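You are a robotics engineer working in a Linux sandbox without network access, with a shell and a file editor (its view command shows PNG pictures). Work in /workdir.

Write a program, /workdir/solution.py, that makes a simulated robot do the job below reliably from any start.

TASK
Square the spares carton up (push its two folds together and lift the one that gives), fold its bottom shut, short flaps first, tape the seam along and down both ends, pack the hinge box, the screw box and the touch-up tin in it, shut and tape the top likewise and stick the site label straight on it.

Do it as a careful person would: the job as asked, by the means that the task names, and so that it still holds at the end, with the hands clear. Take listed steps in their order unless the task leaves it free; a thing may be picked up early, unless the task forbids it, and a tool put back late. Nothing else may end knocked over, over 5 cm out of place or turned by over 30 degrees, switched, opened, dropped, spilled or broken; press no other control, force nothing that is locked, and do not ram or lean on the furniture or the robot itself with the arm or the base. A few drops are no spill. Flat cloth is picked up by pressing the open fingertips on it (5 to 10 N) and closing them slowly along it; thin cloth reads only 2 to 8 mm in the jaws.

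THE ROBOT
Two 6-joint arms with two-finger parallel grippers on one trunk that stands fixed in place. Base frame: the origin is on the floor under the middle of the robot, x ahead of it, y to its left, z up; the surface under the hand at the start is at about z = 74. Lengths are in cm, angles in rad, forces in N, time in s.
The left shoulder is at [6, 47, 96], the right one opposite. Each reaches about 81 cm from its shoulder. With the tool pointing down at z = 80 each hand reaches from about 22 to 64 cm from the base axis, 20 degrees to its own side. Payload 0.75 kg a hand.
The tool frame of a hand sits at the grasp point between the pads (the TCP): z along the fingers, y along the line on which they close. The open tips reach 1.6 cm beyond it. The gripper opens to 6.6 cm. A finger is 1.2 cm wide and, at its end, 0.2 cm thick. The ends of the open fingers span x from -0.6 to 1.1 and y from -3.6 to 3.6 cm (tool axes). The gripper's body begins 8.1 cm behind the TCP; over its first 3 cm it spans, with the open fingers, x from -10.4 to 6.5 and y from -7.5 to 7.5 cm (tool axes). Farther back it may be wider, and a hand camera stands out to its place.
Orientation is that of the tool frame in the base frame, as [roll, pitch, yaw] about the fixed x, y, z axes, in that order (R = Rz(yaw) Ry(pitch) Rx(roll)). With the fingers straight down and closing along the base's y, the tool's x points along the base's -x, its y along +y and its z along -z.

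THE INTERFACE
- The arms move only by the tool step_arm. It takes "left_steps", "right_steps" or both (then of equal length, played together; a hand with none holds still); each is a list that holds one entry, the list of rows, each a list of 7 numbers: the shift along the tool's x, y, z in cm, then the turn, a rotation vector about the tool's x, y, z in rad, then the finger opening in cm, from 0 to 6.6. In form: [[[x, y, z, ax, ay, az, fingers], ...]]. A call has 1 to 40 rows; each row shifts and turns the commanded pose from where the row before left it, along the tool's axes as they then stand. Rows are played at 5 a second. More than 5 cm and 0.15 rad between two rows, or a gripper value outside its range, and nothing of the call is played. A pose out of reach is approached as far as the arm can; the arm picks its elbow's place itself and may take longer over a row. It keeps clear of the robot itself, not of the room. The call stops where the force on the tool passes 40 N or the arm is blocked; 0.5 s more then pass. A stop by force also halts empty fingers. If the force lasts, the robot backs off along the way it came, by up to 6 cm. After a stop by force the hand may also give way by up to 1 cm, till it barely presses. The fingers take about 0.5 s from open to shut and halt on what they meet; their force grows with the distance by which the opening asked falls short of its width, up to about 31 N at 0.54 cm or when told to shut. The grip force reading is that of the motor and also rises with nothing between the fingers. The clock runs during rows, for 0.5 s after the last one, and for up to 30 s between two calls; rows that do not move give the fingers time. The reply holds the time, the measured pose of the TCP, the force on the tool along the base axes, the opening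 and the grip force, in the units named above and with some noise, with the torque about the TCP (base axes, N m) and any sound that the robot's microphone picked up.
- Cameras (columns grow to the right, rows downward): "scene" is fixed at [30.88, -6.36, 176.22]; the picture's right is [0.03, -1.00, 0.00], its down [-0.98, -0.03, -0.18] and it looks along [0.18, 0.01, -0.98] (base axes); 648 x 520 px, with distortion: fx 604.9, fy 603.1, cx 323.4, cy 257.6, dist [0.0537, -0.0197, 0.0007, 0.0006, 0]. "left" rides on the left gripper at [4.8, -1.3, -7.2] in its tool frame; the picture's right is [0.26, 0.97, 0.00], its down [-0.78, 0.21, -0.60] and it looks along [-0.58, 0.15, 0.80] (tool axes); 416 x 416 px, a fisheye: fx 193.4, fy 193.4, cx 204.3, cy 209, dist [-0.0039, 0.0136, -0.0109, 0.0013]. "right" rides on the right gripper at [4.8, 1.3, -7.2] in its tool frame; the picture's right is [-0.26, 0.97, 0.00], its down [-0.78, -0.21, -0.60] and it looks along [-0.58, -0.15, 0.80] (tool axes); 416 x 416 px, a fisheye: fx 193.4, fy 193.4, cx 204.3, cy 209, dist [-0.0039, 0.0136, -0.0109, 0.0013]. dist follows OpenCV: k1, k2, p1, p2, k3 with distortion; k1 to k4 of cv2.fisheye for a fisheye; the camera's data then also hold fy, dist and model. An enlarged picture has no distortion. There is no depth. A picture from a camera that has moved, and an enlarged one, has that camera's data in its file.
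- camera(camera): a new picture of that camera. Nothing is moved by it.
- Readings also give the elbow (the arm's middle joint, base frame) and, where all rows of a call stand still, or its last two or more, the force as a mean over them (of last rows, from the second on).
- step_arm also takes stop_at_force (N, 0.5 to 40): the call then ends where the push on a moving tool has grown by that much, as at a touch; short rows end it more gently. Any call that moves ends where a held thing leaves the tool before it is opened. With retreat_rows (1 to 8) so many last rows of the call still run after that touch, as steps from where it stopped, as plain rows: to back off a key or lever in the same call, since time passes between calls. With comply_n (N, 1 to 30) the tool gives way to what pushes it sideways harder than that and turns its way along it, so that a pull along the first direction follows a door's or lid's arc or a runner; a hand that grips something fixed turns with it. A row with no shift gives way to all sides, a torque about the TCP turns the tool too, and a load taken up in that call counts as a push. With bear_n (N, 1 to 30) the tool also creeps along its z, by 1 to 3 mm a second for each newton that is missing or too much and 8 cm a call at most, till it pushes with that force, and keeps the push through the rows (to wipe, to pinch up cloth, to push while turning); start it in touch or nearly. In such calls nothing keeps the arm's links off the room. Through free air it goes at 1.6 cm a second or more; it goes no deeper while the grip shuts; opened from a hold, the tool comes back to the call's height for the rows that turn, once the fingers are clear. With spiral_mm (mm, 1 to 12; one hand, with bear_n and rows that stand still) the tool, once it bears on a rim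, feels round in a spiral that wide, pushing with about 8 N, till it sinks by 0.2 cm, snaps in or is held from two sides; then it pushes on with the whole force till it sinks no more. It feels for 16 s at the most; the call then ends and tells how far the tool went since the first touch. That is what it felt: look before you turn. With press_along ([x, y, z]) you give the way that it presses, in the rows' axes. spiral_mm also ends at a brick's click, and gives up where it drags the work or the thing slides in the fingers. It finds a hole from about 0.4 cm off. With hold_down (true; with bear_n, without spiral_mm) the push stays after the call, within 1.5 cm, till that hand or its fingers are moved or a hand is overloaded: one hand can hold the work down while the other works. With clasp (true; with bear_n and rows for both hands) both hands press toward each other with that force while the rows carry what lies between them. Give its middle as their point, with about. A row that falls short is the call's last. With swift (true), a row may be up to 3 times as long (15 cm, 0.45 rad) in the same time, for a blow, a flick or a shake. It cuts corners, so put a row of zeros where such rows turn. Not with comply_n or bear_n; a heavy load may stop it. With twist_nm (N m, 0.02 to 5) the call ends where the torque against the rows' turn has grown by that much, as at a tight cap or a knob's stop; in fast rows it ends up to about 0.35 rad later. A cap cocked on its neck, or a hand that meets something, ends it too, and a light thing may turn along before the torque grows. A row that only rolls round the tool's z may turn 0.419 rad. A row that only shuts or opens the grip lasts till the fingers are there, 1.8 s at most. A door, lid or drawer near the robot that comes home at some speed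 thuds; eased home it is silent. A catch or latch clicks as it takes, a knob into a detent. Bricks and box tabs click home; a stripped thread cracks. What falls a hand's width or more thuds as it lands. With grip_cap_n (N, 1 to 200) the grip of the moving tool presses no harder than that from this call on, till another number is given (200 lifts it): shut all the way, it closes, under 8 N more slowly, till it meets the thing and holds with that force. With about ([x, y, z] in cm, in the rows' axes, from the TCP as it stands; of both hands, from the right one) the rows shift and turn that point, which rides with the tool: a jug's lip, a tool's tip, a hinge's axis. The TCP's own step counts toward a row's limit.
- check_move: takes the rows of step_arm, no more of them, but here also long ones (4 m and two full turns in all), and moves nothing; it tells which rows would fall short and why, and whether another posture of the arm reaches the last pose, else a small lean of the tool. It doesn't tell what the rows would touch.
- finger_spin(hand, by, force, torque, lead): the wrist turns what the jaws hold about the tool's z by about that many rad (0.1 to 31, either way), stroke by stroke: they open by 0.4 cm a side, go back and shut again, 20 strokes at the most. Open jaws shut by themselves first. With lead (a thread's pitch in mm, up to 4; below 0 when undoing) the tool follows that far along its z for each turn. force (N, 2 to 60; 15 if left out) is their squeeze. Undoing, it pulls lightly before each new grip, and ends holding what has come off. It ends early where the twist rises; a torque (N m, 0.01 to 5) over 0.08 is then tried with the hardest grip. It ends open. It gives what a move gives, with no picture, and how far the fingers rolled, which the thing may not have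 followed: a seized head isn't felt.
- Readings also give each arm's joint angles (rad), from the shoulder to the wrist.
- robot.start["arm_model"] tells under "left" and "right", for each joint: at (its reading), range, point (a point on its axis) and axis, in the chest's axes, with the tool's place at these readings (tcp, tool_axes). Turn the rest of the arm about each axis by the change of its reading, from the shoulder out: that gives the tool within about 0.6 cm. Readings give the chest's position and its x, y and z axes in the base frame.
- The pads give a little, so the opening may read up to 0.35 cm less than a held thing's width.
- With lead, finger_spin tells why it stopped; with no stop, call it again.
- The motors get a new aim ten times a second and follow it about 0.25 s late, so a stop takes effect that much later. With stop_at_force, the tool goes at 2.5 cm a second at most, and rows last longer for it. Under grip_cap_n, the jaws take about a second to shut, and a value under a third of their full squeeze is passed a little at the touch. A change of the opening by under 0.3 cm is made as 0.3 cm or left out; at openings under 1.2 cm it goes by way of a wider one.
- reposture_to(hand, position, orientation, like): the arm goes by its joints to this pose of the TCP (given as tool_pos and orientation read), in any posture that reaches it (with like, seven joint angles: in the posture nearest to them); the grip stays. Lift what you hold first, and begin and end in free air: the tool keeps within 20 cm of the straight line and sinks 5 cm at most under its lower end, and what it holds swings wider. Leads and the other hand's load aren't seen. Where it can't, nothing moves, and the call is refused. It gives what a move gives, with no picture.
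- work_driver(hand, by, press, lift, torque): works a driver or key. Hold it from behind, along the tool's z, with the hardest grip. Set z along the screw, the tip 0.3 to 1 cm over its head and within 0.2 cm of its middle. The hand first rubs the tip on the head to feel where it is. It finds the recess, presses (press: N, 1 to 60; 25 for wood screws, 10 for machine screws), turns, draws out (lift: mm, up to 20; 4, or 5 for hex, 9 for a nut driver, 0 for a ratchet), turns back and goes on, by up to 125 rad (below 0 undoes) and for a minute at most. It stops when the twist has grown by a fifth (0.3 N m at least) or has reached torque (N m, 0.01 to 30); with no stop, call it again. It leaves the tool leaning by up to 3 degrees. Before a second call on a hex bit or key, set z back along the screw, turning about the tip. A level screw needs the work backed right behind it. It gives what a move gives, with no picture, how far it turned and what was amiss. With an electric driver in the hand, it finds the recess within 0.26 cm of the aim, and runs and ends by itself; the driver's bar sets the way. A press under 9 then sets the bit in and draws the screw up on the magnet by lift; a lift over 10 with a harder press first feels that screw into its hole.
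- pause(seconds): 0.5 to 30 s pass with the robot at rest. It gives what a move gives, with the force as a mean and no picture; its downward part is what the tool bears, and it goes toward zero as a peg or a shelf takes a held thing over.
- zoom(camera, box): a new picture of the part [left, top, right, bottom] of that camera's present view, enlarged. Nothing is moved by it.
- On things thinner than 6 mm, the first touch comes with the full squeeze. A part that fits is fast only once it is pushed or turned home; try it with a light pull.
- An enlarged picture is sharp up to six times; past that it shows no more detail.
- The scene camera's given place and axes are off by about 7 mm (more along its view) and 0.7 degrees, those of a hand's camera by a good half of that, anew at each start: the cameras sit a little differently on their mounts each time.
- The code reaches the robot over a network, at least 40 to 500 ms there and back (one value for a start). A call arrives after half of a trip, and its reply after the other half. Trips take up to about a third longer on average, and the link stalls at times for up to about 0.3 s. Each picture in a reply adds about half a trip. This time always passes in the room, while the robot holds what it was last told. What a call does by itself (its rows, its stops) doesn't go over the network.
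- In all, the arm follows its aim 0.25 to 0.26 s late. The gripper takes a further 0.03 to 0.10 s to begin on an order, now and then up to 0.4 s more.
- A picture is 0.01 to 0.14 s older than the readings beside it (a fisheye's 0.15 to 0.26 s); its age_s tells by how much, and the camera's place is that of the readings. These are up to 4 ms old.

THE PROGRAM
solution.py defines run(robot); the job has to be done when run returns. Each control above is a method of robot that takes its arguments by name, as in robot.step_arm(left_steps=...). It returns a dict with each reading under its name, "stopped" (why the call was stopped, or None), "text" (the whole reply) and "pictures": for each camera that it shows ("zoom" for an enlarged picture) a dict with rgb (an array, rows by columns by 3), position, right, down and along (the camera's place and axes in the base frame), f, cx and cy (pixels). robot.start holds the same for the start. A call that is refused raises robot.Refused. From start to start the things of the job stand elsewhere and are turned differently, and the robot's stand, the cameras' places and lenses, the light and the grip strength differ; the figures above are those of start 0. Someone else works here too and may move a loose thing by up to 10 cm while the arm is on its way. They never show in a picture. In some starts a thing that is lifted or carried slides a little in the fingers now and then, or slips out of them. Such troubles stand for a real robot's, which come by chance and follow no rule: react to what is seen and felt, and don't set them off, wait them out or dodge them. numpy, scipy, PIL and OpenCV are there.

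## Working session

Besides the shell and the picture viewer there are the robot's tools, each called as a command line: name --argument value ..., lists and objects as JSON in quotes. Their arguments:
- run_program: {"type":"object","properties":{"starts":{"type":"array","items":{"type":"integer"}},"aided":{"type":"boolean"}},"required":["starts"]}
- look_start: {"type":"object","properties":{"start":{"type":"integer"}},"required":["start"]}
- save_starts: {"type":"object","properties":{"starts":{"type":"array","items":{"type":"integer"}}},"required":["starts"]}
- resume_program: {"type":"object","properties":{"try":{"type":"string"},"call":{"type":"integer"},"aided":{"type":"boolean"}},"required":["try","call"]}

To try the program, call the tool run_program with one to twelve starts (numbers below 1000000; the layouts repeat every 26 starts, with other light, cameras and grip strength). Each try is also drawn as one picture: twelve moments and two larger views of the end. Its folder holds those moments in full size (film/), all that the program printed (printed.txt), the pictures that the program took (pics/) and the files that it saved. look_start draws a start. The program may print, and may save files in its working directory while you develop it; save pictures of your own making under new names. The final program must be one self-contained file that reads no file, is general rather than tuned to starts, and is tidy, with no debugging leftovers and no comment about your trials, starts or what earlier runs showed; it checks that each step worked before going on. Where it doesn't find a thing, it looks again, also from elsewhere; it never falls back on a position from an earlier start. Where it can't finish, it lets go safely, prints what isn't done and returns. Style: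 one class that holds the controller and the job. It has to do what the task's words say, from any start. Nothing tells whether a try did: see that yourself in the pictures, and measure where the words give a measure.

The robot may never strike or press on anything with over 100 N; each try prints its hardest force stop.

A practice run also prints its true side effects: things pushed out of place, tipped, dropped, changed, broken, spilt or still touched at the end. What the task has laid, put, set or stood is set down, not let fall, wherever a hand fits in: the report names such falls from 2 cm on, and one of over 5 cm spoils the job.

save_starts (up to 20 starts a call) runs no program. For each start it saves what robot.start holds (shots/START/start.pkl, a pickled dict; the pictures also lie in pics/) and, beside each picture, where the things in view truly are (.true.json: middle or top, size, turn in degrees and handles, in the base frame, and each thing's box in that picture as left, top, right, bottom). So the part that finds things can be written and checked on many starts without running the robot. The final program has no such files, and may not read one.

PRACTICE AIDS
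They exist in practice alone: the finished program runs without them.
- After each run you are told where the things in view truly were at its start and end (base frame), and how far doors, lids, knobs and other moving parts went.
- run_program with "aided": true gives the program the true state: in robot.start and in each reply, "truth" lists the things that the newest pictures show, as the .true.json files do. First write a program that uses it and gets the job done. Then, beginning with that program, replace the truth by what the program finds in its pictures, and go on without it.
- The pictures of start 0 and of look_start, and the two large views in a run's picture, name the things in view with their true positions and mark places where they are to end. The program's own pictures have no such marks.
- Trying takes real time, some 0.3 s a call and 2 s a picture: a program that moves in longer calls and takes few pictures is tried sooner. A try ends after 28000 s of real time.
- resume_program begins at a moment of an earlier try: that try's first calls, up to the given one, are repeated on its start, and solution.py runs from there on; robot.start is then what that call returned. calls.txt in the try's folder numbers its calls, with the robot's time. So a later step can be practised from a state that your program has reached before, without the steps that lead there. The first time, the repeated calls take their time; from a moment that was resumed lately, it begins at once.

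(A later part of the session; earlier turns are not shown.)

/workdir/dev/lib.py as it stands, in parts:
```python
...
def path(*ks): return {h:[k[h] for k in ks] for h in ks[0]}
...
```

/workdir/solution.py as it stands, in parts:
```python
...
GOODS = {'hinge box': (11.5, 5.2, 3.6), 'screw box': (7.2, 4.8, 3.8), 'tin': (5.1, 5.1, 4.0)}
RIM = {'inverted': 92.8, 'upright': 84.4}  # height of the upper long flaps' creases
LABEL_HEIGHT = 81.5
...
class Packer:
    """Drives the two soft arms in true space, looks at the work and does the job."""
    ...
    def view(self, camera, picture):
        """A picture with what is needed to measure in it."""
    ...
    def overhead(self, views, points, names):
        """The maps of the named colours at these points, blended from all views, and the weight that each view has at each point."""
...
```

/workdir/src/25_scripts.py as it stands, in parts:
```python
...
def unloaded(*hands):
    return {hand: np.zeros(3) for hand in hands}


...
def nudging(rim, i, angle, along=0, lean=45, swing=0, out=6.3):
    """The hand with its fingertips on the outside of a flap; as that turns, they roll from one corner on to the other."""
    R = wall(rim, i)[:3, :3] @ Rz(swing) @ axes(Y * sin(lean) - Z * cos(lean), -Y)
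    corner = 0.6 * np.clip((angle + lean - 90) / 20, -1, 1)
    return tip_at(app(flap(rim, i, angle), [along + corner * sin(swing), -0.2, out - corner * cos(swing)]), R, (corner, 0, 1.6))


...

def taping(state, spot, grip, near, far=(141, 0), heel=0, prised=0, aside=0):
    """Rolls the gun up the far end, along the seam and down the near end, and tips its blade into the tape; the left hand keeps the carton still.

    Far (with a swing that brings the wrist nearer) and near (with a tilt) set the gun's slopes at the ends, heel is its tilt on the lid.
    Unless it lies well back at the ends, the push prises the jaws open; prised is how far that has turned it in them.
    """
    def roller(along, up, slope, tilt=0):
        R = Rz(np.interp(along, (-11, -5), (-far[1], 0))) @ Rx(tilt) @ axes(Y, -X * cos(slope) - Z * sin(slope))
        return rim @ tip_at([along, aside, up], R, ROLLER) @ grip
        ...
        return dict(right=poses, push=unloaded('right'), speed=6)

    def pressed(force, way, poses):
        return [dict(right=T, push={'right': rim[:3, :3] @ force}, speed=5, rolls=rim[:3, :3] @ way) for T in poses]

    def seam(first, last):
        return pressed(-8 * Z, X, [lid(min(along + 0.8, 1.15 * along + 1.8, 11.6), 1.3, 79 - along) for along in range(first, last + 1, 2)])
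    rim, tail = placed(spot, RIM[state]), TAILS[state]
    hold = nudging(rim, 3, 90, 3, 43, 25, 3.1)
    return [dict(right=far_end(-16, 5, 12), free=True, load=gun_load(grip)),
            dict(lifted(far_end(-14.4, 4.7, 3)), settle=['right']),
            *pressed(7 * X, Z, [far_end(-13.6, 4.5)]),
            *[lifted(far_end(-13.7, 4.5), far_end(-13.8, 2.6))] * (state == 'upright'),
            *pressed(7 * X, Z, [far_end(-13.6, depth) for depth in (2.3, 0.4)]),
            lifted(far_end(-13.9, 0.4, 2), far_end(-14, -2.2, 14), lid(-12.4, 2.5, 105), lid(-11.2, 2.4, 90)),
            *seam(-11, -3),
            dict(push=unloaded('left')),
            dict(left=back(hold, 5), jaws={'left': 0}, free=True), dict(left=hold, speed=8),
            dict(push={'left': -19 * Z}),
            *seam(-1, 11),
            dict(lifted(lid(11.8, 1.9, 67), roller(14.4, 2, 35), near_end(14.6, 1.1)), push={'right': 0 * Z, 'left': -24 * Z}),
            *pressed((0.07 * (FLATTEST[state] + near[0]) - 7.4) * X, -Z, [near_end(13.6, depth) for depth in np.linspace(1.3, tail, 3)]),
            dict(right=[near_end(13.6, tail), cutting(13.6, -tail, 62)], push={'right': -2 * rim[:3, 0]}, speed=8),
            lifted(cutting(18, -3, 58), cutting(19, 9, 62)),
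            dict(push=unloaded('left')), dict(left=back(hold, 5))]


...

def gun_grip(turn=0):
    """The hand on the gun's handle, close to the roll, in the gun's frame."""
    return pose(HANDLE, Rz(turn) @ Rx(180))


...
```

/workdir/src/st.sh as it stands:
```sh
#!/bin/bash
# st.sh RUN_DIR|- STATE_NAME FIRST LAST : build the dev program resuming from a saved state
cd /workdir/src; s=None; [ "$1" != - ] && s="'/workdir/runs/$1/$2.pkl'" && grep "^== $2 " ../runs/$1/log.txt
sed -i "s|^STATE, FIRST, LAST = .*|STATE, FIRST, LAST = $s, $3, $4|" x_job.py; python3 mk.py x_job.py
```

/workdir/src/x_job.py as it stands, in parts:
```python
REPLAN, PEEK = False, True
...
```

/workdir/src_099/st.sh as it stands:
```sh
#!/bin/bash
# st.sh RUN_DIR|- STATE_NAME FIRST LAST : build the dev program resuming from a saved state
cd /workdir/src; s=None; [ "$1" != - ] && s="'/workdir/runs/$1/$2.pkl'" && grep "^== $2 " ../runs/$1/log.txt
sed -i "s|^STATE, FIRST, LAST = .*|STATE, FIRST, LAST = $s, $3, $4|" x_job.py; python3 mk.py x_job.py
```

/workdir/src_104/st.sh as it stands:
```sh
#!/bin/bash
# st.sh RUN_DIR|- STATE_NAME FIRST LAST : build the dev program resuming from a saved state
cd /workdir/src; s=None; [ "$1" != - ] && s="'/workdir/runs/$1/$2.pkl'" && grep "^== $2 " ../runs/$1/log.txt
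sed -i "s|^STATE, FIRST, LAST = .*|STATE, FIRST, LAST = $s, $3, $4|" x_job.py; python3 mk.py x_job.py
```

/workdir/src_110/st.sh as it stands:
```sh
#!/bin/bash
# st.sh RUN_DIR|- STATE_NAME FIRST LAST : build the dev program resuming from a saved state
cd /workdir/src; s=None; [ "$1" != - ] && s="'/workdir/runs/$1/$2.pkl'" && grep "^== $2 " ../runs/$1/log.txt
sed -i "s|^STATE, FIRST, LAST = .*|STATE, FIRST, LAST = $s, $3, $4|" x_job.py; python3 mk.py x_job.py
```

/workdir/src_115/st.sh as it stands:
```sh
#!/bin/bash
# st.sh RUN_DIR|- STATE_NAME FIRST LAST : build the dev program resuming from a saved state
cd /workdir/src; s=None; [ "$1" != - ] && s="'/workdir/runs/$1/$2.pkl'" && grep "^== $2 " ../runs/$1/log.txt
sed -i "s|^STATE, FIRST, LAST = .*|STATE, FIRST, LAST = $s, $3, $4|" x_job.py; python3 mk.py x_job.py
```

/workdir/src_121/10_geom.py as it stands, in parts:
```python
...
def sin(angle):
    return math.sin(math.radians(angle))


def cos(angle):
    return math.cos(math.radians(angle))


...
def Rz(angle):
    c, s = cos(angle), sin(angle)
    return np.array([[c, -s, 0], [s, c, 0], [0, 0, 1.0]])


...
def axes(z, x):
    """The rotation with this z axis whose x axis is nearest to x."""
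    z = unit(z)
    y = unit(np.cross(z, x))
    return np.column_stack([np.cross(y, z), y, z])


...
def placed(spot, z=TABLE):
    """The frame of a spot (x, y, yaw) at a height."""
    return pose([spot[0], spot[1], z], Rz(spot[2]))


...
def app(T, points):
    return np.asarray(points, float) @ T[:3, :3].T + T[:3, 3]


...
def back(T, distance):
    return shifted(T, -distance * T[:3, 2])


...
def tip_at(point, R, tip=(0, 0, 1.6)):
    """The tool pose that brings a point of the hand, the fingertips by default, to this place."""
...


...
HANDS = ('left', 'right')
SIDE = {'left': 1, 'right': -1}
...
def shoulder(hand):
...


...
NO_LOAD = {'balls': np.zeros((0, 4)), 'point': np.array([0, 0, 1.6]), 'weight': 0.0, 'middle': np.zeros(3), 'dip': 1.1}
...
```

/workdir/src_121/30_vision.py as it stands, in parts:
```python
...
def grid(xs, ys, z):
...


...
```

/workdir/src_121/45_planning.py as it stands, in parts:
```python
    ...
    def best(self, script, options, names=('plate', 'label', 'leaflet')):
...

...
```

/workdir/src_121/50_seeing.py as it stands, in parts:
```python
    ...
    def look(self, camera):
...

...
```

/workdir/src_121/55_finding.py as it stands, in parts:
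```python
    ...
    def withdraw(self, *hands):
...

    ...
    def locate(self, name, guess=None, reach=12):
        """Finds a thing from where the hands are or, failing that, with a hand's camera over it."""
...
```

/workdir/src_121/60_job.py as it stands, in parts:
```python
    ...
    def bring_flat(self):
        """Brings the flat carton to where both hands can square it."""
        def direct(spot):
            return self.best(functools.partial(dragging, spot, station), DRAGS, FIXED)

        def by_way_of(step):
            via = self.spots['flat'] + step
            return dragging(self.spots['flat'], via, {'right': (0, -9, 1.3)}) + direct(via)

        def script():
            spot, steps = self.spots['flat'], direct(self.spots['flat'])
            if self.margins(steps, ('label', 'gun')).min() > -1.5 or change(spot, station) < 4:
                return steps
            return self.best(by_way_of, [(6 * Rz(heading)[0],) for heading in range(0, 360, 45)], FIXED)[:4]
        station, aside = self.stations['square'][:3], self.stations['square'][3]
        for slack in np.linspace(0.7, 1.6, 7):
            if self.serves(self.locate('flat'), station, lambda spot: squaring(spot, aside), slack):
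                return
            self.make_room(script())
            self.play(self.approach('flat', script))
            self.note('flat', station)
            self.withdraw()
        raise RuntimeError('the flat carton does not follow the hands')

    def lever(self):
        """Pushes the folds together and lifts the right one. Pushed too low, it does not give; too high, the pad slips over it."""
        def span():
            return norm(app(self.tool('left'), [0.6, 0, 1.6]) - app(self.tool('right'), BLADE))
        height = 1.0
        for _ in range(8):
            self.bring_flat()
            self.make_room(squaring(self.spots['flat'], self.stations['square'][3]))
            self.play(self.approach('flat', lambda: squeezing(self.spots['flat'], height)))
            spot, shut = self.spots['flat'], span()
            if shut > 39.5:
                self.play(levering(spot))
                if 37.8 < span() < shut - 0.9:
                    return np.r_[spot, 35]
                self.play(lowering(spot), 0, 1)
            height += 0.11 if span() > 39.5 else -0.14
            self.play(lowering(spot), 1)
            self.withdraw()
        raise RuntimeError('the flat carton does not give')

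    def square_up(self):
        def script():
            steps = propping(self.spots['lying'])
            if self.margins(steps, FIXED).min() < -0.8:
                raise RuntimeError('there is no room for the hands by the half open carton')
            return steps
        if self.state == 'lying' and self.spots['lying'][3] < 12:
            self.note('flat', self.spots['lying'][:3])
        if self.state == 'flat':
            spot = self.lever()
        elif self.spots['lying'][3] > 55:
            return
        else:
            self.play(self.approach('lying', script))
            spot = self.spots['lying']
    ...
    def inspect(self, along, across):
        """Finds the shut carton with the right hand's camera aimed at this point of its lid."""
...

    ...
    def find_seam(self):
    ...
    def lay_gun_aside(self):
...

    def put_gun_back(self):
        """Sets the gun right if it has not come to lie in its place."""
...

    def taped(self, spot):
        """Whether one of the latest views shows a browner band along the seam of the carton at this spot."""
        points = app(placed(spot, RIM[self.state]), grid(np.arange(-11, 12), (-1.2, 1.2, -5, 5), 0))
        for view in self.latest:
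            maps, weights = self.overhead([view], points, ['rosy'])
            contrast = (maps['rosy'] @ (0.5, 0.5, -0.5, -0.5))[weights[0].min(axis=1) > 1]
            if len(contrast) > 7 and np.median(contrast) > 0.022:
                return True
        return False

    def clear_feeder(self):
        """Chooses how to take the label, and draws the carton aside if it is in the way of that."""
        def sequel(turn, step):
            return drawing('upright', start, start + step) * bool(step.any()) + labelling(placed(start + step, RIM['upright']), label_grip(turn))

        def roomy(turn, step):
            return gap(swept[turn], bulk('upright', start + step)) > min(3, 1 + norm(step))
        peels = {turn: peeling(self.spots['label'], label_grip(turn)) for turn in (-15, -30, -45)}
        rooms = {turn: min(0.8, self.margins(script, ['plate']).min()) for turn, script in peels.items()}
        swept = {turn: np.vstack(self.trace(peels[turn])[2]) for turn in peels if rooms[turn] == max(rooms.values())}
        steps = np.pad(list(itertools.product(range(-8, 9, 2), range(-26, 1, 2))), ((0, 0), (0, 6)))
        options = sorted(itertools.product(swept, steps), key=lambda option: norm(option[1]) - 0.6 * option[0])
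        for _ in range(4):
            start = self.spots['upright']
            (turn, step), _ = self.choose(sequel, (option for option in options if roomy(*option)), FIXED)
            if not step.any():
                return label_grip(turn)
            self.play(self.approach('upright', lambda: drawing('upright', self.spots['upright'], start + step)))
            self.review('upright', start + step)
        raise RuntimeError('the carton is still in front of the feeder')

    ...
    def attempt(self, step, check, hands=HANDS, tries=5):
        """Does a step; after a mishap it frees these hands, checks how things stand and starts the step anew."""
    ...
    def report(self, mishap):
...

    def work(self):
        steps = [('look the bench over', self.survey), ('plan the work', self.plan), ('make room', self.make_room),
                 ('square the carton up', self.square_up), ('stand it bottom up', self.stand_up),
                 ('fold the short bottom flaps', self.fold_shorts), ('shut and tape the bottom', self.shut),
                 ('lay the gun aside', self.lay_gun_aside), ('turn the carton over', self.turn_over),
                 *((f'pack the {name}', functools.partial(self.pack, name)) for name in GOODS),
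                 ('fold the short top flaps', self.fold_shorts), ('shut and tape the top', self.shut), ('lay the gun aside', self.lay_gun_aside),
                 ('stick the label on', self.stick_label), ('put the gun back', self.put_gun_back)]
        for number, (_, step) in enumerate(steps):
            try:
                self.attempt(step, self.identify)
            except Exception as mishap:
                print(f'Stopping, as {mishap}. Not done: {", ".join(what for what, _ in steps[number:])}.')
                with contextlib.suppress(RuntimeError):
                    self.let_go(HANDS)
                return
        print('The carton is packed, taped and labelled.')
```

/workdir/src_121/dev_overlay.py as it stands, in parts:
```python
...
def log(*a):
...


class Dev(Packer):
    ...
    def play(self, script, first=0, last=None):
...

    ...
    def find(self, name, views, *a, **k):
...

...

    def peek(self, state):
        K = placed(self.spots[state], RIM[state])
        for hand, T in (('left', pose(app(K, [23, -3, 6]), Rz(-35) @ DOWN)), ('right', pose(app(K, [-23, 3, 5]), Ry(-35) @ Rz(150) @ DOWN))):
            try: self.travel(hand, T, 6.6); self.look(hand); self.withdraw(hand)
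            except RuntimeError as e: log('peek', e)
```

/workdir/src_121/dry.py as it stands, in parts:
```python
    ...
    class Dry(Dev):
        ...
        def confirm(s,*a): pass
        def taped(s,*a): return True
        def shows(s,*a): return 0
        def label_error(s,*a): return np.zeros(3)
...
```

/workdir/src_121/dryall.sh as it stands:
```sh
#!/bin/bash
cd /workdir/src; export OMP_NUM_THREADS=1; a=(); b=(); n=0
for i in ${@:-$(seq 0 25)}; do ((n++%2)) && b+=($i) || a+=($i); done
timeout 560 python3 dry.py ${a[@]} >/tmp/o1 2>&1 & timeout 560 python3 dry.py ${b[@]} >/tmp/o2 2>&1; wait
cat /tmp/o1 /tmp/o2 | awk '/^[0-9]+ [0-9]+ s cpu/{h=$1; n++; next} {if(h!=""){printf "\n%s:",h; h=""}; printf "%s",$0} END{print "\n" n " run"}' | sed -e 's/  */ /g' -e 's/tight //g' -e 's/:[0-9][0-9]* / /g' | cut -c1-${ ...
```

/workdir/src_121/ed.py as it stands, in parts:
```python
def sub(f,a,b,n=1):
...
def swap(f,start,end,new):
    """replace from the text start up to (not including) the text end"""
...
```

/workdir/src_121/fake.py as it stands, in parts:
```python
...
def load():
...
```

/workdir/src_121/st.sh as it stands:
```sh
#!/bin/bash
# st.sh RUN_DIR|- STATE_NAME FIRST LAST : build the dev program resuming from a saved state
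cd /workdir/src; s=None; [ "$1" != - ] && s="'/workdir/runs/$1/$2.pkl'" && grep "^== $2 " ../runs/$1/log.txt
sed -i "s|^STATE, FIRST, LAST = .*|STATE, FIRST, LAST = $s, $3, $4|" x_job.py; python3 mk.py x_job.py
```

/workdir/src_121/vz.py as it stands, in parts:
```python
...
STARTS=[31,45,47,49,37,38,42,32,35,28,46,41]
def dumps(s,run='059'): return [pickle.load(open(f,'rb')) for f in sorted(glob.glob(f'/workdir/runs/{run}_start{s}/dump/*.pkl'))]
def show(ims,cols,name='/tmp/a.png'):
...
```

```bash
cd /workdir; grep -n "def colours" -A28 src/30_vision.py; grep -n "def hidden" -A10 src/*.py | head -14; grep -n "def grid" -A5 src/10_geom.py; cd src; ./st.sh - - 0 99; cd ..; cat > ec.py <<'EOF'
import sys,glob,pickle,numpy as np,cv2
sys.path.insert(0,'/workdir')
import solution as S
from solution import *
import os
if not os.path.exists('/tmp/peeks.pkl'):
    P=[]
    for d in sorted(glob.glob('/workdir/runs/1[12]*_start*')):
        for f in sorted(glob.glob(d+'/dump/*.pkl')):
            x=pickle.load(open(f,'rb'))
            if x['where'].startswith('peek'): P.append((d.split('/')[-1].replace('start',''),x))
    pickle.dump(P,open('/tmp/peeks.pkl','wb'))
P=pickle.load(open('/tmp/peeks.pkl','rb'))
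np.set_printoptions(linewidth=200,suppress=True)
line=''
for key,y in P:
    st='upright' if 'upright' in y['spots'] else 'inverted'; K=placed(y['spots'][st],RIM[st])
    b=S.Packer.__new__(S.Packer); b.now,b.errors,b.grey=y['now'],y['errors'],y['grey']; b.jaw={h:3 for h in HANDS}; b.load={h:NO_LOAD for h in HANDS}
    v=b.view(y['src'],y['pic']); s=SIDE[y['src']]
    pts=app(K,np.array([[(12.2*(1 if y['src']=='left' else -1),a,-d) for a in (-1.2,1.2,-5,5)] for d in (1,3,5,7)]))
    maps,w=b.overhead([v],pts,['rosy']); c=maps['rosy']@(.5,.5,-.5,-.5)
    t=f"{' '.join('%4d'%(1000*k) for k in c)} w{w[0].min(axis=1).round(1)}"
    if y['src']=='left': print(line); line=f'{key} {st[:3]} near {t}'
    else: line+=f' far {t}'
print(line)
EOF
python3 ec.py
```

```text
48:def colours(view, pixels):
49-    """How well a view fits each of the things' colours at these pixels, from 0 to 1."""
50-    values = sample(view['image'], pixels)
51-    rgb, known = values[..., :3], values[..., 3]
52-    r, g, b = rgb.transpose(2, 0, 1) + 0.03
53-    warm, rosy, light = (r - b) / (r + b), (r - g) / (r + g), rgb.mean(axis=2)
54-    card = ramp(warm, 0.12, 0.22) * ramp(warm, 0.56, 0.48) * ramp(rosy, 0.24, 0.18) * ramp(light, 0.1, 0.2)
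55-    return {'card': card, 'face': card * ramp(light, 0.45, 0.75), 'lit card': ramp(warm, 0.12, 0.22) * ramp(light, 0.33, 0.55),
56-            'orange': ramp(warm, 0.42, 0.55) * ramp(rosy, 0.42, 0.34),
57-            'red': ramp(rosy, 0.04, 0.14) * ramp(rosy / np.maximum(warm, 0.01), 0.6, 0.8),
58-            'blue': ramp(warm, -0.04, -0.16) * ramp(light, 0.15, 0.3),
59-            'green': ramp(rosy, -0.025, -0.06) * ramp(g - 0.35 * r - 0.65 * b, 0.005, 0.04),
60-            'white': ramp(light, 0.95, 1.25) * ramp(np.abs(warm), 0.2, 0.1),
61-            'pale': ramp(light, 0.55, 1.05),
62-            'plain': ramp(light, 0.45, 0.7) * ramp(warm, 0.26, 0.12),
63-            'paper': 0.5 + np.clip(light + 3 * warm - 1, -0.5, 0.5) * ramp(warm, 0.22, 0.14) * ramp(light, 0.35, 0.5),
64-            'dark': ramp(light, 0.7, 0.5) * ramp(np.abs(warm), 0.3, 0.2) * known,
65-            'known': known, 'rgb': rgb, 'rosy': rosy}
66-
67-
68-def balanced(picture, grey):
69-    """The picture in shares of the table's grey, with a fourth channel that tells where it shows anything."""
70-    rgb = cv2.GaussianBlur(np.float32(picture['rgb']), (0, 0), 0.7) / grey
71-    rows, columns = np.indices(rgb.shape[:2])
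72-    known = (np.hypot(columns - picture['cx'], rows - picture['cy']) < 195) | (picture.get('model') != 'fisheye')
73-    return np.dstack([rgb, np.float32(known)])
74-
75-
76-def cast(origin, points, parts):
src/30_vision.py:90:def hidden(origin, points, balls):
src/30_vision.py-91-    """Whether one of the balls lies between the origin and each point."""
src/30_vision.py-92-    way, covered = points - origin, np.zeros(points.shape[:-1], bool)
src/30_vision.py-93-    distance = norm(way)
src/30_vision.py-94-    for to, radius in zip(balls[:, :3] - origin, balls[:, 3]):
src/30_vision.py-95-        along = way @ to / distance
src/30_vision.py-96-        covered |= (along > math.sqrt(max(0, to @ to - radius ** 2))) & (along < distance + 1)
src/30_vision.py-97-    return covered
src/30_vision.py-98-
src/30_vision.py-99-
src/30_vision.py-100-def edge_points(half, rounded):

110_130 inv near   50   49  159   53 w[0. 0. 0. 0.] far  163  156  156   56 w[0. 0. 0. 0.]
110_130 upr near   47   48   50   51 w[0. 0. 0. 0.] far  210  156  152  151 w[0. 0. 0. 0.]
110_131 inv near   50   49   48    0 w[0. 0. 0. 0.] far  156  151  152   55 w[0. 0. 0. 0.]
110_131 upr near   49   50   48   46 w[0. 0. 0. 0.] far  156  148  149  142 w[0. 0. 0. 0.]
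110_132 inv near   62   51  168   56 w[0. 0. 0. 0.] far  160  159  153   50 w[0. 0. 0. 0.]
110_132 upr near   53   50   49   48 w[0. 0. 0. 0.] far  153   95   89   86 w[0.  3.7 4.5 5. ]
110_133 inv near   57   49   51    0 w[0. 0. 0. 0.] far  150  152  148   56 w[0. 0. 0. 0.]
110_133 upr near  -53   43   42   45 w[0. 0. 0. 0.] far  153  150  152   91 w[0.  0.  0.  4.2]
110_134 inv near  163  161  154   59 w[0. 0. 0. 0.] far  157  152  150   55 w[0. 0. 0. 0.]
110_134 upr near   45   49  149  151 w[0. 0. 0. 0.] far  151  151  149  144 w[0. 0. 0. 0.]
110_135 inv near   46   48   47    0 w[0. 0. 0. 0.] far   99   93   94    4 w[2.6 3.6 4.3 4.8]
110_135 upr near  -47  -47  -51  -51 w[0. 0. 0. 0.] far  154  153   90   90 w[0.  0.  4.2 4.7]
110_137 inv near   49   50   47   -4 w[0. 0. 0. 0.] far  218  157  159   58 w[0. 0. 0. 0.]
110_137 upr near   50   47   46   45 w[0. 0. 0. 0.] far  215  153  153  144 w[0. 0. 0. 0.]
110_138 inv near   54   54   53   56 w[0. 0. 0. 0.] far  164  157  157   60 w[0. 0. 0. 0.]
110_138 upr near   50   48  153  154 w[0. 0. 0. 0.] far  151   96   95   89 w[0.  3.7 4.4 4.9]
110_139 inv near   46   44  162   58 w[0. 0. 0. 0.] far  163  158  158   58 w[0. 0. 0. 0.]
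110_139 upr near   41   49   43   46 w[0. 0. 0. 0.] far  159  101   97   88 w[0.  3.6 4.3 4.8]
110_140 inv near   54  166  159   58 w[0. 0. 0. 0.] far  158  155  154   52 w[0. 0. 0. 0.]
110_140 upr near   48   52  160  158 w[0. 0. 0. 0.] far  156  151  147  144 w[0. 0. 0. 0.]
110_141 inv near   48   56   50   -7 w[0. 0. 0. 0.] far  157  151  150   53 w[0. 0. 0. 0.]
115_142 inv near   45   44   41   -5 w[0. 0. 0. 0.] far  156  159  155   55 w[0. 0. 0. 0.]
115_142 upr near   53   49   49   49 w[0. 0. 0. 0.] far  212  154  152  147 w[0. 0. 0. 0.]
115_143 inv near   46   48   48    4 w[0. 0. 0. 0.] far  156   87   88   57 w[0.  3.4 4.1 0. ]
115_143 upr near   49   45   52   51 w[0. 0. 0. 0.] far  201  147  147  144 w[0. 0. 0. 0.]
115_144 inv near   57   55    0    0 w[0. 0. 0. 0.] far  160  155  153   57 w[0. 0. 0. 0.]
115_144 upr near  -56  -59   45   46 w[0. 0. 0. 0.] far   99  157  156   78 w[2.4 0.  0.  4.7]
115_145 inv near   54   54  166   57 w[0. 0. 0. 0.] far  210  156  154   53 w[0. 0. 0. 0.]
115_145 upr near   49   50   53   47 w[0. 0. 0. 0.] far  157   95  150  147 w[0.  3.5 0.  0. ]
115_146 inv near   53   54  167   62 w[0. 0. 0. 0.] far  153  152  151   57 w[0. 0. 0. 0.]
115_146 upr near   49   47   51  169 w[0. 0. 0. 0.] far  152  149  146  145 w[0. 0. 0. 0.]
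115_147 inv near   53   52  161   57 w[0. 0. 0. 0.] far  158  100  156   58 w[0.  3.7 0.  0. ]
115_147 upr near   51   50   50   51 w[0. 0. 0. 0.] far  159  101   96   93 w[0.  3.8 4.5 4.9]
115_148 inv near   54   53  172   61 w[0. 0. 0. 0.] far  151  151  148   57 w[0. 0. 0. 0.]
115_148 upr near   54   45   46   55 w[0. 0. 0. 0.] far  205  151  144  143 w[0. 0. 0. 0.]
115_149 inv near   54   54   53    0 w[0. 0. 0. 0.] far  209  149  148   55 w[0. 0. 0. 0.]
115_149 upr near   51   49   50   52 w[0. 0. 0. 0.] far  151  157  153  146 w[0. 0. 0. 0.]
115_150 inv near   58   54   50    1 w[0. 0. 0. 0.] far  105  155  154   59 w[2.7 0.  0.  0. ]
115_150 upr near   51   49   52   50 w[0. 0. 0. 0.] far  162  100   95   91 w[0.  3.7 4.4 4.8]
115_151 inv near   54   52  160   53 w[0. 0. 0. 0.] far  153  151  149   53 w[0. 0. 0. 0.]
115_151 upr near   51   49   40   48 w[0. 0. 0. 0.] far  202  151  147  143 w[0. 0. 0. 0.]
115_152 inv near  160  161  158   52 w[0. 0. 0. 0.] far  161  158  156   62 w[0. 0. 0. 0.]
115_152 upr near   44   42  144  145 w[0. 0. 0. 0.] far  161  154  155  151 w[0. 0. 0. 0.]
115_153 inv near   54  162  166   56 w[0. 0. 0. 0.] far  152  149  151   56 w[0. 0. 0. 0.]
115_153 upr near   47   48  154  152 w[0. 0. 0. 0.] far  152  154  151  145 w[0. 0. 0. 0.]
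116_151 upr near   50   49   49   47 w[0. 0. 0. 0.] far  201  148  146  145 w[0. 0. 0. 0.]
117_151 upr near    0    0   38   47 w[0. 0. 0. 0.] far  203  148  146  143 w[0. 0. 0. 0.]
118_151 upr near   51   51   49  145 w[0. 0. 0. 0.] far  202  148  145  142 w[0. 0. 0. 0.]
119_151 upr near   50   50   47   47 w[0. 0. 0. 0.] far  201  147  147  144 w[0. 0. 0. 0.]
120_144 inv near  -58   52   50    0 w[0. 0. 0. 0.] far  100  154  154   62 w[2.2 0.  0.  0. ]
121_154 inv near   57   55  169   54 w[0. 0. 0. 0.] far  154  150  148   47 w[0. 0. 0. 0.]
121_154 upr near   56   53   51   57 w[0. 0. 0. 0.] far  146  142  141  144 w[0. 0. 0. 0.]
121_155 inv near   52   48   44    0 w[0. 0. 0. 0.] far  211  148  152   65 w[0. 0. 0. 0.]
121_155 upr near   50   47   47   43 w[0. 0. 0. 0.] far  208  148  145  147 w[0. 0. 0. 0.]
121_156 inv near   52   49  164   55 w[0. 0. 0. 0.] far  154  150  149   56 w[0. 0. 0. 0.]
121_156 upr near   50   51   47   43 w[0. 0. 0. 0.] far  205  151  152  145 w[0. 0. 0. 0.]
121_157 inv near   57  161  161   56 w[0. 0. 0. 0.] far  156  152  150   55 w[0. 0. 0. 0.]
121_157 upr near   53   51   60  167 w[0. 0. 0. 0.] far  153  151  148  141 w[0. 0. 0. 0.]
121_158 inv near  168  166  169   56 w[0. 0. 0. 0.] far  155  159  156   59 w[0. 0. 0. 0.]
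121_158 upr near   50   47   48   46 w[0. 0. 0. 0.] far  155  100   92   90 w[0.  3.1 3.9 4.5]
121_159 inv near   56   45   49    2 w[0. 0. 0. 0.] far  103  158  152    0 w[2.2 0.  0.  4.8]
121_159 upr near  -53   41   45   46 w[0. 0. 0. 0.] far  158   99   96   87 w[0.  3.4 4.2 4.7]
121_160 inv near   58   55   47    1 w[0. 0. 0. 0.] far  159  154  149   59 w[0. 0. 0. 0.]
121_160 upr near   49   47   46   56 w[0. 0. 0. 0.] far  152  151  148  146 w[0. 0. 0. 0.]
121_161 inv near  167  166  161   56 w[0. 0. 0. 0.] far  160  154  161   64 w[0. 0. 0. 0.]
121_161 upr near  -51   51   51   49 w[0. 0. 0. 0.] far  159  151  100  153 w[0.  0.  3.8 0. ]
121_162 inv near   57  169  167   54 w[0. 0. 0. 0.] far  161  158  159   61 w[0. 0. 0. 0.]
121_162 upr near   53   53   51   49 w[0. 0. 0. 0.] far  154  158  154  152 w[0. 0. 0. 0.]
121_163 inv near   51   49  160   59 w[0. 0. 0. 0.] far  151   95   93    0 w[0.  3.5 4.3 4.8]
121_163 upr near   50   45  159  159 w[0. 0. 0. 0.] far  149   93   92   87 w[0.  3.7 4.4 4.9]
121_164 inv near   60  159  170   55 w[0. 0. 0. 0.] far  155  155  153   59 w[0. 0. 0. 0.]
121_164 upr near   46   46   38  153 w[0. 0. 0. 0.] far  157  152  151  152 w[0. 0. 0. 0.]
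121_165 inv near   53   54  163   57 w[0. 0. 0. 0.] far  158  156  154   57 w[0. 0. 0. 0.]
121_165 upr near  -58   47   48   45 w[0. 0. 0. 0.] far  100  153  151  143 w[2. 0. 0. 0.]
```

```bash
cd /workdir/src; cat > /tmp/e.py <<'EOF'
from ed import *
f='25_scripts.py'
sub(f, '''def taping(state, spot, grip''', '''def steadying(rim):
    """The left hand bears on the lid, clear of the seam."""
    hold = nudging(rim, 3, 90, 3, 43, 25, 3.1)
    return [dict(left=back(hold, 5), jaws={'left': 0}, free=True), dict(left=hold, speed=8), dict(push={'left': -19 * Z})]


def taping(state, spot, grip''')
sub(f, '''    hold = nudging(rim, 3, 90, 3, 43, 25, 3.1)
    return [dict(right=far_end''', '''    return [dict(right=far_end''')
sub(f, '''            dict(push=unloaded('left')),
            dict(left=back(hold, 5), jaws={'left': 0}, free=True), dict(left=hold, speed=8),
            dict(push={'left': -19 * Z}),
''', '''            dict(push=unloaded('left')), *steadying(rim),
''')
sub(f, "dict(push=unloaded('left')), dict(left=back(hold, 5))]", "dict(push=unloaded('left')), dict(left=steadying(rim)[0]['left'])]")
sub(f, '''def gun_grip(turn=0):''', '''def peering(hand, rim, swing):
    """Aims a hand's camera at the end of the carton on its side, from so far round towards its shoulder."""
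    place = app(rim, [12.2 * SIDE[hand], 0, -3])
    way = rim[:3, :3] @ Rz(-swing) @ [SIDE[hand] * cos(50), 0, sin(50)]
    return [{hand: tip_at(place, axes(-way, shoulder(hand) - place), (4, 0, 16)), 'jaws': {hand: 6.6}, 'free': True}]


def gun_grip(turn=0):''')
f='60_job.py'
sub(f, '''        self.withdraw()
        if not (self.taped(self.locate(self.state)) or self.taped(self.inspect(0, 0))):
            raise RuntimeError('the tape is not on the seam')
''', '''        self.withdraw()

    def check_tape(self):
        """Looks the tape over, and lays a second strip if the first has left a stretch bare."""
        self.lay_gun_aside()
        if not self.taped():
            self.report('a stretch of the tape is missing')
            self.withdraw()
            self.play(steadying(placed(self.spots[self.state], RIM[self.state])))
            self.find_seam()
            self.attempt(self.tape, self.find_seam, ['right'])
            self.lay_gun_aside()
            if not self.taped():
                print('A stretch of the tape still seems to be missing.')
        self.withdraw()

    def taped(self):
        """Whether the tape is seen along the seam and down both ends."""
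        def banded(points, share):
            for view in self.latest:
                maps, weights = self.overhead([view], app(placed(self.spots[self.state], RIM[self.state]), points), ['rosy'])
                browner = (maps['rosy'] @ (0.5, 0.5, -0.5, -0.5))[weights[0].min(axis=1) > 1] > 0.022
                if len(browner) > len(points) / 3 and browner.mean() >= share:
                    return True
            return False
        across = (-1.2, 1.2, -5, 5)
        seam, rim = grid(np.arange(-11, 12), across, 0), placed(self.locate(self.state), RIM[self.state])
        if not banded(seam, 0.5):
            self.inspect(0, 0)
        seen = [banded(seam, 0.5)]
        for hand in HANDS:
            self.play(self.best(peering, itertools.product([hand], [rim], (15, 30, 45, 55)), self.obstacles))
            self.latest = [self.look(hand)]
            self.find(self.state, self.latest)
            seen.append(banded(grid((1.2, 3, 4.9), across, 12.2 * SIDE[hand])[..., ::-1] * (1, 1, -1), 1))
        return all(seen)
''')
swap(f, "    def taped(self, spot):", "    def clear_feeder(self):", "")
sub(f, "('lay the gun aside', self.lay_gun_aside), ('turn", "('check the bottom tape', self.check_tape), ('turn")
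sub(f, "('lay the gun aside', self.lay_gun_aside),", "('check the top tape', self.check_tape),")
EOF
cat ed.py; PYTHONPATH=. python3 /tmp/e.py; grep -n "def grid" -A4 *.py; grep -n "def axes" -A6 10_geom.py; grep -n "def tip_at" -A4 *.py; grep -n "^STAND\|^FIXED" -A2 *.py; sed -n 60,106p dev_overlay.py; grep -n "put_gun_back" -A12 60_job.py | head -20
```

```text
def sub(f,a,b,n=1):
    f='/workdir/src/'+f; s=open(f).read(); assert s.count(a)>=1,(f,a)
    if n==1: assert s.count(a)==1,(f,a,s.count(a))
    open(f,'w').write(s.replace(a,b))
def swap(f,start,end,new):
    """replace from the text start up to (not including) the text end"""
    f='/workdir/src/'+f; s=open(f).read(); i=s.index(start); j=s.index(end,i+1) if end else len(s); open(f,'w').write(s[:i]+new+s[j:])
30_vision.py:32:def grid(xs, ys, z):
30_vision.py-33-    return np.stack([*np.meshgrid(xs, ys, indexing='ij'), np.full((len(xs), len(ys)), float(z))], axis=-1)
30_vision.py-34-
30_vision.py-35-
30_vision.py-36-def ramp(value, low, high):
65:def axes(z, x):
66-    """The rotation with this z axis whose x axis is nearest to x."""
67-    z = unit(z)
68-    y = unit(np.cross(z, x))
69-    return np.column_stack([np.cross(y, z), y, z])
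70-
71-
10_geom.py:120:def tip_at(point, R, tip=(0, 0, 1.6)):
10_geom.py-121-    """The tool pose that brings a point of the hand, the fingertips by default, to this place."""
10_geom.py-122-    return pose(np.asarray(point, float) - R @ np.array(tip, float), R)
10_geom.py-123-
10_geom.py-124-
10_geom.py:234:STAND = {'table': block(pose([60, 0, 64]), [200, 200, 20]), 'plate': block(pose([0, 0, 80.75]), [39, 140, 6.5]),
10_geom.py-235-         'mast': block(pose([-14, 0, 110]), [12, 16, 120]),
10_geom.py-236-         'shoulders': [box for hand in HANDS for box in block(pose(shoulder(hand) - 4 * Z), [16, 16, 21])]}
--
10_geom.py:238:FIXED = ('plate', 'label', 'leaflet', 'gun')  # what the work has to keep clear of
10_geom.py-239-NO_LOAD = {'balls': np.zeros((0, 4)), 'point': np.array([0, 0, 1.6]), 'weight': 0.0, 'middle': np.zeros(3), 'dip': 1.1}
10_geom.py-240-REST = np.array([0.2, -0.45, 1.85, 0.0, 1.55, 0.0])
        return r

    def play(self, script, first=0, last=None):
        w = self.why(script)
        if w and w != self.__dict__.get('script'): log('  tight', self.where(), w)
        self.script = w
        super().play(script, first, last)

    def report(self, e):
        import traceback
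        log('TROUBLE', e, [(t.name, t.lineno) for t in traceback.extract_tb(e.__traceback__) if t.name not in ('attempt', 'move', 'play')])
        self.call('camera', camera='scene'); self.angles()
        self.mishaps = self.__dict__.get('mishaps', []) + [(self.number, str(e)[:30])]
        if self.mishaps.count(self.mishaps[-1]) > 2: log('FAILED repeatedly'); raise KeyboardInterrupt

    def confirm(self, colour, points, complaint):
        maps, weights = self.overhead(self.latest, np.array([points]), [colour])
        log('  confirm', colour, ''.join('-' if w < .3 else str(min(9, int(m * 10))) for m, w in zip(maps[colour][0], weights.sum(axis=0)[0])))
        super().confirm(colour, points, complaint)

    def seam(self, view, rim):
        r = super().seam(view, rim); log('  seam', view['camera'], np.round(r, 2)); return r

    def label_error(self, name, place, views):
        self.share = []
        try: e = super().label_error(name, place, views)
        finally: log('  label shares', np.round([s[name] for s in self.share], 2))
        t, c = self.things.get('site label'), self.things.get('inside')
        log('  label', name, e.round(1), 'true yaw', t and c and round(wrap(t['yaw'] + 90 - c['yaw'], 180), 1))
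        return e

    def attempt(self, step, check, hands=HANDS, tries=5):
        name = '_'.join([step.func.__name__, step.args[0].split()[0]]) if hasattr(step, 'func') else step.__name__
        if hands != HANDS:
            self.save(f'{self.number}t')
            return super().attempt(step, check, hands, tries)
        self.number += 1
        if self.number < FIRST: return
        if self.number >= LAST: raise KeyboardInterrupt
        import resource; log(f'#### {self.number} {name} t={self.now["time"]:.0f} cpu={time.process_time():.0f} mem={resource.getrusage(resource.RUSAGE_SELF).ru_maxrss // 1024}')
        try: super().attempt(step, check, hands, tries)
        except Exception as e:
            self.report(e); log('FAILED', name); raise
        self.angles(); self.save(str(self.number + 1))
        if name == 'plan': log(self.edges, self.stations)
        if name == 'lay_gun_aside' and PEEK: self.peek(self.state)

413:    def put_gun_back(self):
414-        """Sets the gun right if it has not come to lie in its place."""
415-        if change(self.locate('gun'), self.gun_home()) > 4:
416-            self.take_gun()
417-            self.check_grip()
418-            self.lay_gun_down()
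419-        self.withdraw()
420-
421-    def clear_feeder(self):
422-        """Chooses how to take the label, and draws the carton aside if it is in the way of that."""
423-        def sequel(turn, step):
424-            return drawing('upright', start, start + step) * bool(step.any()) + labelling(placed(start + step, RIM['upright']), label_grip(turn))
425-
--
539:                 ('stick the label on', self.stick_label), ('put the gun back', self.put_gun_back)]
540-        for number, (_, step) in enumerate(steps):
541-            try:
542-                self.attempt(step, self.identify)
543-            except Exception as mishap:
544-                print(f'Stopping, as {mishap}. Not done: {", ".join(what for what, _ in steps[number:])}.')
```

```bash
cd /workdir/src; cat > /tmp/e.py <<'EOF'
from ed import *
f='60_job.py'
swap(f, "    def taped(self):", "    def put_gun_back(self):", '''    def taped(self):
        """Whether the tape is seen down both ends and along the seam."""
        rim, across = placed(self.spots[self.state], RIM[self.state]), (-1.2, 1.2, -5, 5)
        for hand in HANDS:
            self.play(self.best(peering, itertools.product([hand], [rim], (15, 30, 45, 55)), self.obstacles))
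        spot, seam, end = self.locate(self.state), grid(np.arange(-11, 12), across, 0), grid((-1.2, -3, -4.9), across, 12.2)[..., ::-1]
        ends = all(self.banded(spot, end * (side, 1, 1), 1) for side in (1, -1))
        return ends and (self.banded(spot, seam, 0.3) or self.banded(self.inspect(0, 0), seam, 0.3))

    def banded(self, spot, points, share):
        """Whether the latest views show a browner band in this share of the rows of points; each row has two on it and two beside it."""
        browner = False
        for view in self.latest:
            maps, weights = self.overhead([view], app(placed(spot, RIM[self.state]), points), ['rosy'])
            browner |= (maps['rosy'] @ (0.5, 0.5, -0.5, -0.5) > 0.022) & (weights[0].min(axis=1) > 1)
        return browner.mean() >= share

''')
sub('dev_overlay.py', "        if name == 'lay_gun_aside' and PEEK: self.peek(self.state)\n", '''
    def banded(self, spot, points, share):
        for view in self.latest:
            maps, weights = self.overhead([view], app(placed(spot, RIM[self.state]), points), ['rosy']); w = weights[0].min(axis=1)
            if w.max() > 0.3: log('  banded', view['camera'], points[0, 0, 0], *[f'{1000 * c:.0f}' if k > 1 else '-' for c, k in zip(maps['rosy'] @ (.5, .5, -.5, -.5), w)], 'w', w.min().round(1))
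        return super().banded(spot, points, share)
''')
swap('dev_overlay.py', "    def peek(self, state):", None, "")
sub('dry.py', "        def taped(s,*a): return True\n", "        def banded(s,*a): return True\n")
EOF
PYTHONPATH=. python3 /tmp/e.py; grep -n "taped" dev_overlay.py; ./st.sh - - 0 99; ./dryall.sh 0 1 5 12 16 19 24 11; grep -h "taped" /tmp/dry/{0,1,5,12,16,19,24,11}/log.txt | cut -c1-70
```

```text
8 run
[163] taped:2092 L p[ 21.1  -0.3 104.3] e[-0. -0.  0.] F[-0.  0.  0.] 
[164] taped:2092 R p[ 54.3 -26.  102.6] e[-0. -0. -0.] F[-0. -1.  0.] 
[326] taped:2092 L p[25.3 -0.1 96. ] e[-0. -0. -0.] F[-0.  0.  0.] w6.
[327] taped:2092 R p[ 57.5 -27.3  93.9] e[0. 0. 0.] F[-0. -1.  0.] w6.
[142] taped:2092 L p[ 21.1  -0.3 104.3] e[-0.  0.  0.] F[0. 0. 0.] w6.
[143] taped:2092 R p[ 54.3 -26.  102.6] e[-0. -0.  0.] F[-1. -2.  1.] 
[306] taped:2092 L p[25.3 -0.1 96. ] e[-0.  0. -0.] F[0. 0. 0.] w6.6
[307] taped:2092 R p[ 57.5 -27.3  93.9] e[-0. -0. -0.] F[-1. -2.  1.] 
[163] taped:2092 L p[ 21.1  -0.3 104.3] e[-0. -0.  0.] F[ 0. -0. -0.] 
[164] taped:2092 R p[ 54.3 -26.  102.6] e[-0.  0.  0.] F[ 0. -1. -0.] 
[327] taped:2092 L p[24.3 -0.1 96.1] e[-0. -0. -0.] F[ 0. -0. -0.] w6.
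[328] taped:2092 R p[ 56.7 -28.9  93.1] e[-0.  0. -0.] F[ 0. -1. -0.] 
[154] taped:2092 L p[ 28.5   7.3 104.6] e[ 0.  0. -0.] F[0. 0. 1.] w6.
[155] taped:2092 R p[ 56.8 -22.5 102.9] e[ 0. -0. -0.] F[ 0.  1. -0.] 
[317] taped:2092 L p[28.   0.7 96.1] e[-0.  0.  0.] F[0. 0. 1.] w6.6
[318] taped:2092 R p[ 59.1 -27.3  94. ] e[ 0. -0.  0.] F[ 0.  1. -0.] 
[153] taped:2092 L p[ 21.1  -0.3 104.3] e[-0. -0.  0.] F[ 0.  0. -1.] 
[154] taped:2092 R p[ 54.3 -26.  102.6] e[ 0. -0.  0.] F[-0.  0. -1.] 
[316] taped:2092 L p[25.3 -0.1 96. ] e[ 0.  0. -0.] F[ 0.  0. -1.] w6.
[317] taped:2092 R p[ 57.5 -27.3  93.9] e[-0.  0.  0.] F[-0.  0. -1.] 
[167] taped:2092 L p[ 21.1  -0.3 104.3] e[-0.  0.  0.] F[-1.  0.  0.] 
[168] taped:2092 R p[ 54.3 -26.  102.6] e[ 0. -0. -0.] F[-2. -1. -1.] 
[330] taped:2092 L p[25.7  1.2 96.1] e[-0. -0.  0.] F[-1.  0.  0.] w6.
[331] taped:2092 R p[ 58.4 -26.7  93.5] e[0. 0. 0.] F[-2. -1. -1.] w6.
[143] taped:2092 L p[ 28.5   7.3 104.6] e[-0. -0.  0.] F[0. 0. 0.] w6.
[144] taped:2092 R p[ 56.8 -22.5 102.9] e[-0. -0. -0.] F[-0. -0. -0.] 
[306] taped:2092 L p[28.   0.7 96.1] e[-0. -0. -0.] F[0. 0. 0.] w6.6
[307] taped:2092 R p[ 59.1 -27.3  94. ] e[-0. -0.  0.] F[-0. -0. -0.] 
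[154] taped:2092 L p[ 21.1  -0.3 104.3] e[-0. -0. -0.] F[ 0. -0.  1.] 
[155] taped:2092 R p[ 54.3 -26.  102.6] e[0. 0. 0.] F[0. 0. 0.] w6.6
[318] taped:2092 L p[23.7 -0.3 96.1] e[-0. -0. -0.] F[ 0. -0.  1.] w6.
[319] taped:2092 R p[ 54.4 -30.2  93.6] e[-0.  0.  0.] F[0. 0. 0.] w6.
```

```bash
cd /workdir/src; ./st.sh 115_start144 7 7 8
```

```text
== 7 call 287 t 584
```

resume_program --try "115_start144" --call 287 --aided true

```text
start 144: the program ran to its end; ended at 633 s after 18 calls; force stops 0; side effects: none; picture: runs/123_start144/film.png
truly, at the start (base frame, cm): spares carton middle [43.5, -6.9, 74.2], turned -91.0 degrees; hinge box middle [43.5, 23.5, 75.8], turned -46.0 degrees; spares carton inside top [39.0, -6.8, 82.8], turned -91.0 degrees; screw box middle [45.1, 11.7, 75.9], turned -92.0 degrees; touch-up tin middle [30.0, 23.1, 76.0], turned 79.0 degrees; site label middle [55.5, 13.0, 81.5], turned -90.0 degrees; spares carton left bottom flap middle [34.6, -3.2, 74.9], turned to 0.0 degrees (shut 90.0, open 0.0); spares carton front bottom flap middle [34.1, -6.7, 74.2], turned to 0.0 degrees (shut 90.0, open 0.0); label feeder middle [58.1, 13.0, 77.7], turned -90.0 degrees; spares carton left wall middle [43.6, -3.4, 74.9], turned to 2.0 degrees (shut 90.0, open 0.0); spares carton back bottom flap middle [33.7, -23.7, 75.2], turned to 0.0 degrees (shut 90.0, open 0.0); spares carton back wall middle [43.1, -23.9, 75.2], turned to 178.0 degrees (shut 90.0, open 0.0); spares carton left top flap middle [52.6, -3.6, 74.9], turned to 0.0 degrees (shut 90.0, open 0.0); spares carton front top flap middle [52.9, -7.1, 74.2], turned to 0.0 degrees (shut 90.0, open 0.0); spares carton back top flap middle [52.5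, -24.1, 75.2], turned to 0.0 degrees (shut 90.0, open 0.0)
truly, at the end (base frame, cm): spares carton middle [33.0, -17.4, 87.6], turned -32.0 degrees; hinge box middle [43.4, 30.4, 75.8], turned 1.0 degrees; spares carton inside top [37.6, -10.0, 92.1], turned -32.0 degrees; screw box middle [57.4, 28.4, 75.9], turned -90.0 degrees; touch-up tin middle [30.0, 23.1, 76.0], turned 79.0 degrees; site label middle [55.5, 13.0, 81.5], turned -90.0 degrees; spares carton front bottom flap middle [35.3, -13.7, 92.7], turned to 90.2 degrees (shut 90.0, open 0.0); spares carton right bottom flap middle [44.6, -14.2, 92.3], turned to 90.0 degrees (shut 90.0, open 0.0); spares carton right wall middle [48.2, -16.6, 87.6], turned to 88.0 degrees (shut 90.0, open 0.0); spares carton left bottom flap middle [31.1, -6.1, 92.3], turned to 90.0 degrees (shut 90.0, open 0.0); red tape gun middle [46.5, -53.2, 76.9], turned 5.0 degrees; spares carton back bottom flap middle [40.4, -6.6, 92.7], turned to 90.3 degrees (shut 90.0, open 0.0); spares carton front top flap middle [33.0, -17.4, 78.3], turned to 0.3 degrees (shut 90.0, open 0.0); spares carton right top flap middle [48.1, -16.7, 78.7], turned to -0.1 degrees (shut 90.0, open 0.0); spares carton left wall middle [27.5, -3.7, 87.6], turned to 88.0 degrees (shut 90.0, open 0.0)
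truly, parts that move: spares carton left bottom flap turns from 90 (shut) to 0 (open) degrees: 0 at the start, 0 to 90 on the way, 90 at the end; spares carton front bottom flap turns from 90 (shut) to 0 (open) degrees: 0 at the start, 0 to 90.3 on the way, 90.2 at the end; spares carton left wall turns from 90 (shut) to 0 (open) degrees: 2 at the start, 2 to 88 on the way, 88 at the end; spares carton back bottom flap turns from 90 (shut) to 0 (open) degrees: 0 at the start, 0 to 90.3 on the way, 90.3 at the end; spares carton back wall turns from 90 (shut) to 0 (open) degrees: 178 at the start, 92 to 178 on the way, 92 at the end; spares carton left top flap turns from 90 (shut) to 0 (open) degrees: 0 at the start, 0 to 0 on the way, -0 at the end; spares carton front top flap turns from 90 (shut) to 0 (open) degrees: 0 at the start, -1.8 to 1.1 on the way, 0.3 at the end; spares carton back top flap turns from 90 (shut) to 0 (open) degrees: 0 at the start, 0 to 2.2 on the way, 2.2 at the end
```

```bash
cd /workdir; tail -22 runs/123_start144/log.txt | cut -c1-220; ls runs/123_start144/pics runs/123_start144/dump| tr '\n' ' '
```

```text
[290] lay_gun_down:2016 R p[ 42.2 -39.4 130.2] e[-0.1 -0.2 -0.2] F[ 4.  2. -0.] w2.18 roller [-8.4  7.8 37. ] aim [-8.4  7.5 37.3] s158
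[292] lay_gun_down:2016 R p[ 43.  -55.1  86.3] e[-0.3  0.1 -0.5] F[ 1. -1. -2.] w2.18 roller [-42.8  26.   -9.9] aim [-43.2  25.9  -9. ] s2
[293] lay_gun_down:2016 R p[ 43.8 -55.3  76.9] e[ 0.4 -0.1  0.3] F[ 6. -1. -8.] w2.18 roller [-44.6  27.1 -14.8] aim [-44.2  27.2 -15.4] s-1
[294] lay_gun_down:2016 R p[ 43.6 -55.2  76.4] e[ 0.2 -0.   0.1] F[ 2. -0.  2.] w2.18
[295] lay_gun_down:2016 R p[ 43.7 -55.3  76.4] e[ 0.3 -0.1  0.1] F[ 2. -1.  1.] w3.77
[296] lay_gun_down:2016 R p[ 43.4 -55.4  86.5] e[ 0.  -0.1  0.2] F[-0.  0. -4.] w3.77
[297] lay_gun_aside:2072 L p[ 30.8  42.3 110.9] e[-0.4  0.3 -0.3] F[ 4. -1.  3.] w0.0
[298] lay_gun_aside:2072 R p[ 30.8 -41.9 111. ] e[-0.4 -0.1 -0.2] F[ 0.  0. -2.] w3.77
[299] taped:2092 L p[ 20.5  -0.2 104. ] e[-0.3 -0.2 -0.3] F[-1.  5. -1.] w6.6
[300] taped:2092 R p[ 54.2 -25.6 102.6] e[ 0.1 -0.  -0. ] F[-10.  -1.  -3.] w6.6
  find inverted  share [0.92] [ 38.3 -10.2 148.4  88.4  90.   90.   90.   90. ] true [ 37.6 -10.  148.   88.   90.   90.   90.2  90.3]
  banded left 12.2 112 105 8 w 1.9
  banded scene 12.2 117 107 97 w 5.8
  banded right -12.2 85 78 74 w 2.4
  banded scene -12.2 90 86 79 w 5.8
  banded left -11.0 - - - - - - - - - - - - - - - - - - - - - - - w 0.0
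  banded right -11.0 65 48 26 - - - - - - - - - - - - - - - - - - - - w 0.0
  banded scene -11.0 85 85 86 84 90 85 83 98 89 90 94 84 95 91 98 90 92 99 101 100 99 98 105 w 6.1
[304] check_tape:2086 L p[ 31.1  42.1 110.8] e[-0.1  0.1 -0.4] F[ 3. -2.  2.] w6.6
[305] check_tape:2086 R p[ 31.3 -41.6 111.1] e[0.1 0.2 0. ] F[4. 0. 4.] w6.6
       T bbf=90 fbf=90 lbf=90 rbf=90 ftf=0 rtf=-0 lw=88 rw=88 | spares [33.0, -17.4, 87.6] y-32.0 t90 | inside [37.6, -10.0, 92.1] y-32.0 tNone
== 8 call 305 t 633
runs/123_start144/dump: 0288_right.pkl 0289_scene.pkl 0301_left.pkl 0302_right.pkl 0303_scene.pkl  runs/123_start144/pics: 331_right.json 331_right.png 332_scene.json 332_scene.png 345_left.json 345_left.png 346_right.json 346_right.png 347_scene.json 347_scene.png 
```

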